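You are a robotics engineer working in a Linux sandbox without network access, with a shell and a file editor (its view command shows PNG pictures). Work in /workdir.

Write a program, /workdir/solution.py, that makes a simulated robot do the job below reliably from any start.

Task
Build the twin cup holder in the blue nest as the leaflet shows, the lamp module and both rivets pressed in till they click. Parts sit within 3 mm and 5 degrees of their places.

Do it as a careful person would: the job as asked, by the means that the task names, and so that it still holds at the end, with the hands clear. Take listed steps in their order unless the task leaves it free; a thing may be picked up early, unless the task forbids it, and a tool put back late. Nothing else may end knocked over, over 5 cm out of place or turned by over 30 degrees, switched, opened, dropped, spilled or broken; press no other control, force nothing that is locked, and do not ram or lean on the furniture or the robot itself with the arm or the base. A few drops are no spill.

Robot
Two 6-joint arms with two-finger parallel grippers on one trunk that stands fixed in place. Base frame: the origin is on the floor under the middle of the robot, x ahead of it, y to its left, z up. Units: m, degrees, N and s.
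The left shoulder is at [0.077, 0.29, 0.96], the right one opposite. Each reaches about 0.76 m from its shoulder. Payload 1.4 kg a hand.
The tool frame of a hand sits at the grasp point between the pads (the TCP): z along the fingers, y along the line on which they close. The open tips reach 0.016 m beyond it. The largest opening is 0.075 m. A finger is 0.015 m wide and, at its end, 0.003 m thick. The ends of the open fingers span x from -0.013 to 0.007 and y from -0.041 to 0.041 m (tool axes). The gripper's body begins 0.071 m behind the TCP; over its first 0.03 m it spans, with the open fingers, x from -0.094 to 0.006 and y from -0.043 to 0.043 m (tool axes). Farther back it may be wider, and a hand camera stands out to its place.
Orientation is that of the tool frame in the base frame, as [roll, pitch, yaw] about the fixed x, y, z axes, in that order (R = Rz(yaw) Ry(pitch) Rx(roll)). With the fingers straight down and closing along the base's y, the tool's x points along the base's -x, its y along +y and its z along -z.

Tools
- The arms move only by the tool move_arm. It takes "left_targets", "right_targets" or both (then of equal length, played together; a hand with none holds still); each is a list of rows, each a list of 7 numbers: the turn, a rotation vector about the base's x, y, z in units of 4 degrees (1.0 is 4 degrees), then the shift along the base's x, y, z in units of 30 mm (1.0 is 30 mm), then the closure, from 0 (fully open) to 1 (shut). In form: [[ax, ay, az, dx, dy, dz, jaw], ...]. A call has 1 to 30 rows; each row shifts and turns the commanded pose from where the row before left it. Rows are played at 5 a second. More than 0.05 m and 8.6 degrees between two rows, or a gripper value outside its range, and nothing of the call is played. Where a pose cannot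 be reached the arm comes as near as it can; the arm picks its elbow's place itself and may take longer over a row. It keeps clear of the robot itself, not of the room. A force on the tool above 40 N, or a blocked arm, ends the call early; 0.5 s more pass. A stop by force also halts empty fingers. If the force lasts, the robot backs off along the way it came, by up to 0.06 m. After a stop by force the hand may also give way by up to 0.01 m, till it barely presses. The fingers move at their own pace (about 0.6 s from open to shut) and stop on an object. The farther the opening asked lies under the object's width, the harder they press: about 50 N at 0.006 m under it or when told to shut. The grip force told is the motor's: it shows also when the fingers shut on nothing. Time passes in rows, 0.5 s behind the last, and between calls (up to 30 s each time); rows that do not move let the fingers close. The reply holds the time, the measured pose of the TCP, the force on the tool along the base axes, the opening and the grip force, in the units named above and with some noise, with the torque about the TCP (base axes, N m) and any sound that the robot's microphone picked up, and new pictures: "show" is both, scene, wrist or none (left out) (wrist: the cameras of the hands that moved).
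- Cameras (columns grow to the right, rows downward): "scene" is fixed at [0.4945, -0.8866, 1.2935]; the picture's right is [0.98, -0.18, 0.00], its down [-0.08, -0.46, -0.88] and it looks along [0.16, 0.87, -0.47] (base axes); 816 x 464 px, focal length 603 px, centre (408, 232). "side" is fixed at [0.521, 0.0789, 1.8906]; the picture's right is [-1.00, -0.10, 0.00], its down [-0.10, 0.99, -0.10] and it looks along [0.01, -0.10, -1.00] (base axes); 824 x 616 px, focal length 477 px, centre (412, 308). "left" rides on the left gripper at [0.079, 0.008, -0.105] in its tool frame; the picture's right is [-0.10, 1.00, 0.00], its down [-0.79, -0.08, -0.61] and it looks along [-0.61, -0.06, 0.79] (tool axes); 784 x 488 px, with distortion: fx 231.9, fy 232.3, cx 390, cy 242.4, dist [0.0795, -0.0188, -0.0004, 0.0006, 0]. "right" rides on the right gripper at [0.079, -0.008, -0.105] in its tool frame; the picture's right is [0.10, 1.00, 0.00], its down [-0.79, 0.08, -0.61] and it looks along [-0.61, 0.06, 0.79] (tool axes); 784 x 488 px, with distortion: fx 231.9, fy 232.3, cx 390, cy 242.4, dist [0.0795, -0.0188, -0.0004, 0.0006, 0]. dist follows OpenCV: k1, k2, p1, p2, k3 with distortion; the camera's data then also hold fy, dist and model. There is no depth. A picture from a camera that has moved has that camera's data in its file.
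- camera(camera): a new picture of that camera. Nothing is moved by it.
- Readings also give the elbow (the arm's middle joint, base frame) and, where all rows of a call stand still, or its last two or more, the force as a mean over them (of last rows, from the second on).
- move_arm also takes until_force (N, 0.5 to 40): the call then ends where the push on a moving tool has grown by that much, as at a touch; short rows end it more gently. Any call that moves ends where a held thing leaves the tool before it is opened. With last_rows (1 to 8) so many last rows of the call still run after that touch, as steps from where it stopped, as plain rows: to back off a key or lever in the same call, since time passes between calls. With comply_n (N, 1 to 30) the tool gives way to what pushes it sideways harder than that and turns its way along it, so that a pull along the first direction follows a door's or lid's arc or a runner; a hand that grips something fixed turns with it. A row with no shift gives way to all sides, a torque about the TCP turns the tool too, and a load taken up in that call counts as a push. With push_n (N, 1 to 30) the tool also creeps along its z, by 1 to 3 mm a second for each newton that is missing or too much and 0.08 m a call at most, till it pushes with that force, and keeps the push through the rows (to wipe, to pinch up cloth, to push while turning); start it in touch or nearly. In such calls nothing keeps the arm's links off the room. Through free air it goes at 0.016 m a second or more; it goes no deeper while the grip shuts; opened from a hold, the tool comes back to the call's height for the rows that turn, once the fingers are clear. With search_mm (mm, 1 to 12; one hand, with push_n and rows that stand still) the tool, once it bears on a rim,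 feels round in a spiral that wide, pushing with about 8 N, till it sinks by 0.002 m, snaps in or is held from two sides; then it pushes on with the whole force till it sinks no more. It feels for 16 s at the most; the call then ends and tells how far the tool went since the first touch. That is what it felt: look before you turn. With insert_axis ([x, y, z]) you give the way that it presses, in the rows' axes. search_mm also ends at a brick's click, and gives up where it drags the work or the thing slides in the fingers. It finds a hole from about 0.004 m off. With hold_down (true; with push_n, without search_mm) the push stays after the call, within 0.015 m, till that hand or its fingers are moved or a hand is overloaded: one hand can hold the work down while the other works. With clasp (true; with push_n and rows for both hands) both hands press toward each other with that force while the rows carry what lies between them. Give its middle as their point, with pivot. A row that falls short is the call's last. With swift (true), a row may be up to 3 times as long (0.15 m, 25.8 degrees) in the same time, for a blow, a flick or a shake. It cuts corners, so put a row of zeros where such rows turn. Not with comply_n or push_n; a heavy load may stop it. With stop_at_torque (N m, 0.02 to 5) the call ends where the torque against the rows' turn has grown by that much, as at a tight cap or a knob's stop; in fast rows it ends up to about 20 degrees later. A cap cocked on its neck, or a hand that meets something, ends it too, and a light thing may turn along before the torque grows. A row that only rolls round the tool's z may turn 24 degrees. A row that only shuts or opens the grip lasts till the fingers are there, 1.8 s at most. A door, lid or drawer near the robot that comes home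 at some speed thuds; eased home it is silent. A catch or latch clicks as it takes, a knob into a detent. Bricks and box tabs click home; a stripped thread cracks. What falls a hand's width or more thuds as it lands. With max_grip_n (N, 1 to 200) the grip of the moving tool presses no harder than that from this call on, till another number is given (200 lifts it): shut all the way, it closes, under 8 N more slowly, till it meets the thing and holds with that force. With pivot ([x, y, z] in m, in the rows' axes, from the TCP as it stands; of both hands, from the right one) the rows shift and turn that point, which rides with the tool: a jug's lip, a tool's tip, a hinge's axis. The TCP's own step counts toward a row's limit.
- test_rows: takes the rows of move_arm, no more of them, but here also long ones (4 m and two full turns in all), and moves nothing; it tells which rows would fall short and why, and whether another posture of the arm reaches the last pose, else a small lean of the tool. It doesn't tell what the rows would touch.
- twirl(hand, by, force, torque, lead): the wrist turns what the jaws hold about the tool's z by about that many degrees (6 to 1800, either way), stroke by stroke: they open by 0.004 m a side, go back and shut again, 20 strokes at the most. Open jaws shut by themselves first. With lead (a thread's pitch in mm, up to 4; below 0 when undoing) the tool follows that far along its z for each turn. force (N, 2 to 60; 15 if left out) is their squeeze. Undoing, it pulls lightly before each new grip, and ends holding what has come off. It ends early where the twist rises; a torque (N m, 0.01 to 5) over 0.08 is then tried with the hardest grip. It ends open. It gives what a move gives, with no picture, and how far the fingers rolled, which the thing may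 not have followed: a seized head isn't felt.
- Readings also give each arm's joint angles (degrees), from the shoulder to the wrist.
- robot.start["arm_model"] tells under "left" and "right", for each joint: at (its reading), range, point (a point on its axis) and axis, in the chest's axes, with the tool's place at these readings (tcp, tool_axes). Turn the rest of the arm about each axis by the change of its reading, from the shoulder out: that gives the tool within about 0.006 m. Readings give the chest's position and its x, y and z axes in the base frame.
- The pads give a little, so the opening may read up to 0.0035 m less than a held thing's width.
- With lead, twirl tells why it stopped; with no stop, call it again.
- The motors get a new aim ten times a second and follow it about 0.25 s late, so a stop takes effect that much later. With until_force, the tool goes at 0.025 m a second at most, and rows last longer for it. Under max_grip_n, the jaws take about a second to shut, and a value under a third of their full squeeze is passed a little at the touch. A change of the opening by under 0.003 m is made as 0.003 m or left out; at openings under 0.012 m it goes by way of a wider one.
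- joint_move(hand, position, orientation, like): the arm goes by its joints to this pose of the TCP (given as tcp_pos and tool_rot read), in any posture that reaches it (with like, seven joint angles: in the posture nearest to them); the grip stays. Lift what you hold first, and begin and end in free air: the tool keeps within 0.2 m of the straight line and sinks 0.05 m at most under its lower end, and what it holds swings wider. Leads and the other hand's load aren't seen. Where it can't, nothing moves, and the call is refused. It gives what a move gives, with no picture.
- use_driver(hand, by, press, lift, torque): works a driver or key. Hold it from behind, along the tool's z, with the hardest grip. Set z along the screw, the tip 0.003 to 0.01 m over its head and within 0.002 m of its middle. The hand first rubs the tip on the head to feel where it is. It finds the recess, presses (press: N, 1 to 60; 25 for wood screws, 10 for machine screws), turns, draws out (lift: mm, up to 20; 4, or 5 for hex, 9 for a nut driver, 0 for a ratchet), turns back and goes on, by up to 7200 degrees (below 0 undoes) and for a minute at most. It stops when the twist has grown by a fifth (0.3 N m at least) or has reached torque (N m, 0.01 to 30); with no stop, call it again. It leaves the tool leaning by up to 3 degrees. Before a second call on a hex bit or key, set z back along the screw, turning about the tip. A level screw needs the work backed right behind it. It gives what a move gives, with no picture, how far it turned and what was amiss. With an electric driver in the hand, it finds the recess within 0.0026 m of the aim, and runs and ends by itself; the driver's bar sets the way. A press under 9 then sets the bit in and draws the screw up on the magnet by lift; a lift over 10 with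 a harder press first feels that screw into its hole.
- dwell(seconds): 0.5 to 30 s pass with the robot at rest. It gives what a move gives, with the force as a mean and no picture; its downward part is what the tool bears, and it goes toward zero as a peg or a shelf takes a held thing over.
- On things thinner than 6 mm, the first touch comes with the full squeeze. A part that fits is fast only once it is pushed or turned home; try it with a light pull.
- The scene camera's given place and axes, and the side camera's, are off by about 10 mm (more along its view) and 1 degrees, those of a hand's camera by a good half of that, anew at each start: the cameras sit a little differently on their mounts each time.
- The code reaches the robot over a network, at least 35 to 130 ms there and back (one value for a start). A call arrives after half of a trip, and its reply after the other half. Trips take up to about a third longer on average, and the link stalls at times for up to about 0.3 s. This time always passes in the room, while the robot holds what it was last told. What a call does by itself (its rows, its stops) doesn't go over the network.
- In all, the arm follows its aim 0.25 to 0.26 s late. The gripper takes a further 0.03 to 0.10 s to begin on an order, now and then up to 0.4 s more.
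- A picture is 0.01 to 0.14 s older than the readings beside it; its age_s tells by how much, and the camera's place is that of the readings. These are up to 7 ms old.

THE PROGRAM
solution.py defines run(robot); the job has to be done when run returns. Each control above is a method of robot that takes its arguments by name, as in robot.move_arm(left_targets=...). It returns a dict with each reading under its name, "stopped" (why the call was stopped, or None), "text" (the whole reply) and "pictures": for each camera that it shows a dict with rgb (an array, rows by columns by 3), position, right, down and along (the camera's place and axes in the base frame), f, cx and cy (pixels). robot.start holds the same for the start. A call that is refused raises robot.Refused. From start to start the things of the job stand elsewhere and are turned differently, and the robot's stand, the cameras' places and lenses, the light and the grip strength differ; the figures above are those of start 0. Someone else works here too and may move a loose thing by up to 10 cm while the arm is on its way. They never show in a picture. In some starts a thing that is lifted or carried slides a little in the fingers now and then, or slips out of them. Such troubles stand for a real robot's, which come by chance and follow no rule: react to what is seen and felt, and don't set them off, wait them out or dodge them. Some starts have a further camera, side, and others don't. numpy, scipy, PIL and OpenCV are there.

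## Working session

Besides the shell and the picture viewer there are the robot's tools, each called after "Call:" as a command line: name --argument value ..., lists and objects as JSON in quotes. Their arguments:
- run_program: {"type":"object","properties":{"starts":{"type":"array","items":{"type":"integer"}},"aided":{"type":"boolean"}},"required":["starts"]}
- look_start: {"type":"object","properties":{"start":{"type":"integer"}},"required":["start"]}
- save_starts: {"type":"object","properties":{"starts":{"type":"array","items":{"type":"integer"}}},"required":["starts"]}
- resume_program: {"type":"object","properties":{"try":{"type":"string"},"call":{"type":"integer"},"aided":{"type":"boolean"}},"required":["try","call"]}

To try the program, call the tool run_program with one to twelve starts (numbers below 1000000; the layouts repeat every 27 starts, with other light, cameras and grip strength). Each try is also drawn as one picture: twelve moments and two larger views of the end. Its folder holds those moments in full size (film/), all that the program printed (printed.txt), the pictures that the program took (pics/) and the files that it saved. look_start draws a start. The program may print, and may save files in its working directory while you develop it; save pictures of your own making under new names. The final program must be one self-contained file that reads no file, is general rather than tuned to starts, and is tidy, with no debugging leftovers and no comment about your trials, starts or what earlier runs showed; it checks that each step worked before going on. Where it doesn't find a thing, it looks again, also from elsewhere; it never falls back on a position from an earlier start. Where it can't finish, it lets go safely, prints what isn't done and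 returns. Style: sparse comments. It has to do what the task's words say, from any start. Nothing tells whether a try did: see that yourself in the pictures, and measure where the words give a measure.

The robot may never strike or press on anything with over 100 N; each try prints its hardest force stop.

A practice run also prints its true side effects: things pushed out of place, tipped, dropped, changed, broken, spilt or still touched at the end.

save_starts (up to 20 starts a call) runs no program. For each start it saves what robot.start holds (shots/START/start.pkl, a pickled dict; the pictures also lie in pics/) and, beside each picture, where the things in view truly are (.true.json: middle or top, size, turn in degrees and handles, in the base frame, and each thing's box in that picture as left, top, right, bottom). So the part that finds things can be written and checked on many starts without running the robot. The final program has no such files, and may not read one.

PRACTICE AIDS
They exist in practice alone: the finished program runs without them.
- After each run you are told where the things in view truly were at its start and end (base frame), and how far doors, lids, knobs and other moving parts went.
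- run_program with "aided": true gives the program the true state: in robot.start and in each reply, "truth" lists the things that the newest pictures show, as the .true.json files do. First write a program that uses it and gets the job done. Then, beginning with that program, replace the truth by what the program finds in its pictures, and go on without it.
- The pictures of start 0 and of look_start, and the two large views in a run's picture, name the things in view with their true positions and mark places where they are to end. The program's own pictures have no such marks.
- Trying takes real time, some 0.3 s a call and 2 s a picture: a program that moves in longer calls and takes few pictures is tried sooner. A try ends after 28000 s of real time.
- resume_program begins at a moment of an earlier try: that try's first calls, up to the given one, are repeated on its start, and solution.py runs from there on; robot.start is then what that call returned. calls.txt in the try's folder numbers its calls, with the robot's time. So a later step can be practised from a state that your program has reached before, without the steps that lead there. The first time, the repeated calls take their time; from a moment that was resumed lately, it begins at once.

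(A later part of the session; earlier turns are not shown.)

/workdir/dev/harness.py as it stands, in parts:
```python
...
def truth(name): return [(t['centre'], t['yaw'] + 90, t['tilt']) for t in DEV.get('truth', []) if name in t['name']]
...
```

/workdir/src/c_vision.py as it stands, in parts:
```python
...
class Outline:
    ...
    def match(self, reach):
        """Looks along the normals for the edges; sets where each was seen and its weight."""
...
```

```bash
cd /workdir && cat tools/ed.py; python3 - <<'E'
import json,glob,numpy as np
for f in sorted(glob.glob('runs/023*/truth.txt')):
    P={}
    for l in open(f):
        c,ts=json.loads(l)
        for t in ts: P.setdefault(t['name'],[]).append(t['centre'])
    print(f.split('/')[1],{n:round(float(np.ptp(np.array(v),axis=0).max()*1000)) for n,v in P.items() if not any(k in n for k in ('finger','mat','ring','rivet','lamp','plate','housing'))})
E
python3 - <<'E'
import re,glob,numpy as np
J=[]
for f in sorted(glob.glob('/workdir/runs/02[23]*/log.txt')):
    last={}
    for l in open(f):
        m=re.match(r'\[(\d+) .*\] fit (\d+) \S+ ?(.*)',l)
        if m and int(m[1])>8:
            k=re.findall(r'(nest|tray):(\d+)/([\d.]+)/([\d.]+)',m[3])
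            if k: last.setdefault(int(m[1]),[]).append(max(k,key=lambda x:int(x[1])))
    for c,v in last.items():
        if len(v)>1 or float(v[0][3])>22: J.append((f.split('/')[-2],c,[(a,int(b),float(s),float(d)) for a,b,s,d in v][:4]))
print(len(J))
for j in J[:45]: print(j)
E
```

```text
def sub(f,a,b):
    f='/workdir/'+f;s=open(f).read();assert s.count(a)==1,(f,a,s.count(a));open(f,'w').write(s.replace(a,b))
023_start15 {'assembly nest': 116}
023_start16 {'assembly nest': 190}
023_start17 {'assembly nest': 142}
023_start18 {'assembly nest': 172}
023_start19 {'assembly nest': 137}
023_start20 {'assembly nest': 172}
023_start21 {'assembly nest': 271}
023_start22 {'assembly nest': 185}
023_start23 {'assembly nest': 200}
023_start24 {'assembly nest': 170}
157
('022_start11', 9, [('nest', 710, 0.11, 9.6), ('nest', 642, 0.79, 10.4)])
('022_start11', 19, [('tray', 200, 0.96, 5.4), ('nest', 469, 0.78, 22.6)])
('022_start11', 92, [('nest', 62, 0.03, 0.1), ('nest', 119, 0.0, 0.8), ('nest', 65, 0.04, 0.9), ('nest', 117, 0.0, 1.1)])
('022_start11', 95, [('tray', 243, 0.87, 1.5), ('nest', 36, 0.0, 1.6), ('nest', 225, 0.13, 2.5), ('nest', 182, 0.03, 1.4)])
('022_start11', 103, [('nest', 57, 0.02, 0.4), ('nest', 108, 0.0, 1.5), ('nest', 75, 0.0, 2.1), ('nest', 67, 0.12, 1.4)])
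('022_start11', 106, [('tray', 247, 0.85, 1.5), ('nest', 38, 0.0, 1.4), ('nest', 222, 0.16, 2.2), ('nest', 178, 0.03, 2.2)])
('022_start11', 111, [('nest', 59, 0.23, 0.2), ('nest', 76, 0.0, 1.3), ('nest', 106, 0.04, 0.9), ('nest', 63, 0.0, 0.7)])
('022_start11', 114, [('tray', 239, 0.87, 0.8), ('nest', 32, 0.0, 0.9), ('nest', 223, 0.15, 2.4), ('nest', 178, 0.05, 1.5)])
('022_start11', 122, [('nest', 58, 0.52, 1.2), ('nest', 67, 0.1, 0.4), ('nest', 74, 0.0, 1.1), ('nest', 63, 0.05, 0.9)])
('022_start11', 125, [('tray', 241, 0.89, 1.2), ('nest', 33, 0.0, 0.7), ('nest', 225, 0.17, 2.3), ('nest', 168, 0.03, 2.4)])
('022_start11', 136, [('nest', 58, 0.23, 0.4), ('nest', 67, 0.07, 0.9), ('nest', 75, 0.0, 1.1), ('nest', 92, 0.0, 1.1)])
('022_start11', 139, [('tray', 244, 0.88, 1.1), ('nest', 39, 0.0, 1.4), ('nest', 222, 0.16, 2.0), ('nest', 182, 0.05, 3.5)])
('022_start11', 145, [('nest', 56, 0.14, 0.7), ('nest', 77, 0.04, 0.5), ('nest', 79, 0.0, 0.7), ('nest', 101, 0.0, 1.8)])
('022_start11', 148, [('tray', 243, 0.89, 0.6), ('nest', 35, 0.0, 0.8), ('nest', 225, 0.38, 2.5), ('nest', 193, 0.1, 4.8)])
('022_start11', 153, [('nest', 59, 0.08, 0.3), ('nest', 64, 0.0, 0.6), ('nest', 59, 0.02, 0.6), ('nest', 62, 0.0, 1.9)])
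('022_start11', 156, [('tray', 245, 0.87, 0.8), ('nest', 32, 0.03, 1.2), ('nest', 217, 0.18, 2.9), ('nest', 173, 0.04, 0.9)])
('022_start11', 162, [('nest', 57, 0.23, 0.2), ('nest', 106, 0.0, 0.6), ('nest', 95, 0.0, 1.6), ('nest', 107, 0.04, 1.6)])
('022_start11', 165, [('tray', 239, 0.88, 0.8), ('nest', 32, 0.0, 0.6), ('nest', 220, 0.16, 2.4), ('nest', 214, 0.18, 5.8)])
('022_start12', 23, [('tray', 237, 0.86, 5.3), ('nest', 433, 0.69, 17.8), ('nest', 433, 0.69, 2.7), ('nest', 433, 0.69, 14.0)])
('022_start13', 9, [('nest', 685, 0.63, 8.9), ('nest', 684, 0.63, 2.1), ('nest', 684, 0.63, 5.7), ('nest', 684, 0.63, 2.8)])
('022_start13', 23, [('tray', 216, 0.89, 10.2), ('nest', 436, 0.76, 23.0)])
('022_start13', 26, [('tray', 5, 0.35, 1.8), ('tray', 5, 0.0, 1.1), ('tray', 5, 0.27, 1.9)])
('022_start13', 168, [('nest', 68, 0.34, 0.6), ('nest', 79, 0.29, 1.0), ('nest', 78, 0.0, 2.6), ('nest', 83, 0.0, 2.0)])
('022_start13', 171, [('tray', 233, 0.94, 0.5), ('nest', 82, 0.0, 0.6), ('nest', 51, 0.0, 0.4), ('nest', 110, 0.0, 2.2)])
('022_start13', 173, [('tray', 210, 0.9, 4.0), ('nest', 16, 0.04, 1.1), ('nest', 125, 0.0, 1.6), ('nest', 106, 0.03, 1.6)])
('022_start13', 175, [('tray', 240, 0.94, 1.8), ('nest', 35, 0.1, 3.2), ('nest', 58, 0.05, 1.3), ('nest', 158, 0.01, 0.3)])
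('022_start13', 177, [('tray', 204, 0.45, 4.4), ('tray', 205, 0.46, 8.9), ('tray', 205, 0.2, 13.7), ('tray', 205, 0.47, 13.8)])
('022_start14', 20, [('tray', 229, 0.54, 18.2), ('tray', 229, 0.53, 19.0), ('tray', 222, 0.02, 1.6), ('tray', 229, 0.54, 21.0)])
('022_start14', 23, [('tray', 18, 0.0, 2.4), ('tray', 21, 0.86, 1.4)])
('022_start14', 28, [('nest', 297, 0.11, 5.7), ('nest', 258, 0.14, 3.8), ('nest', 276, 0.09, 19.9), ('nest', 259, 0.14, 2.4)])
('022_start14', 40, [('nest', 16, 0.0, 1.8), ('nest', 153, 0.69, 7.6)])
('022_start14', 66, [('nest', 235, 0.16, 4.7), ('nest', 229, 0.5, 9.6)])
('022_start14', 78, [('nest', 163, 0.26, 3.1), ('nest', 222, 0.56, 0.7)])
('022_start14', 90, [('nest', 67, 0.01, 2.2), ('nest', 80, 0.63, 1.1)])
('022_start14', 99, [('nest', 73, 0.0, 3.1), ('nest', 99, 0.3, 1.2)])
('022_start14', 105, [('tray', 235, 0.65, 7.8), ('tray', 242, 0.58, 3.9)])
('022_start14', 107, [('tray', 254, 0.6, 4.6), ('tray', 251, 0.68, 0.8)])
('022_start14', 109, [('nest', 64, 0.0, 3.1), ('nest', 87, 0.3, 2.2)])
('022_start14', 115, [('tray', 243, 0.63, 7.6), ('tray', 243, 0.56, 1.1)])
('022_start14', 117, [('nest', 63, 0.03, 3.2), ('nest', 83, 0.16, 2.0)])
('022_start14', 120, [('tray', 229, 0.65, 7.3), ('tray', 238, 0.57, 1.0)])
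('022_start14', 122, [('nest', 50, 0.04, 3.1), ('nest', 90, 0.16, 1.9)])
('022_start14', 125, [('tray', 225, 0.63, 7.5), ('tray', 237, 0.58, 2.0)])
('022_start14', 127, [('nest', 42, 0.02, 2.9), ('nest', 86, 0.17, 1.5)])
('022_start14', 130, [('tray', 227, 0.63, 7.3), ('tray', 237, 0.58, 1.8)])
```

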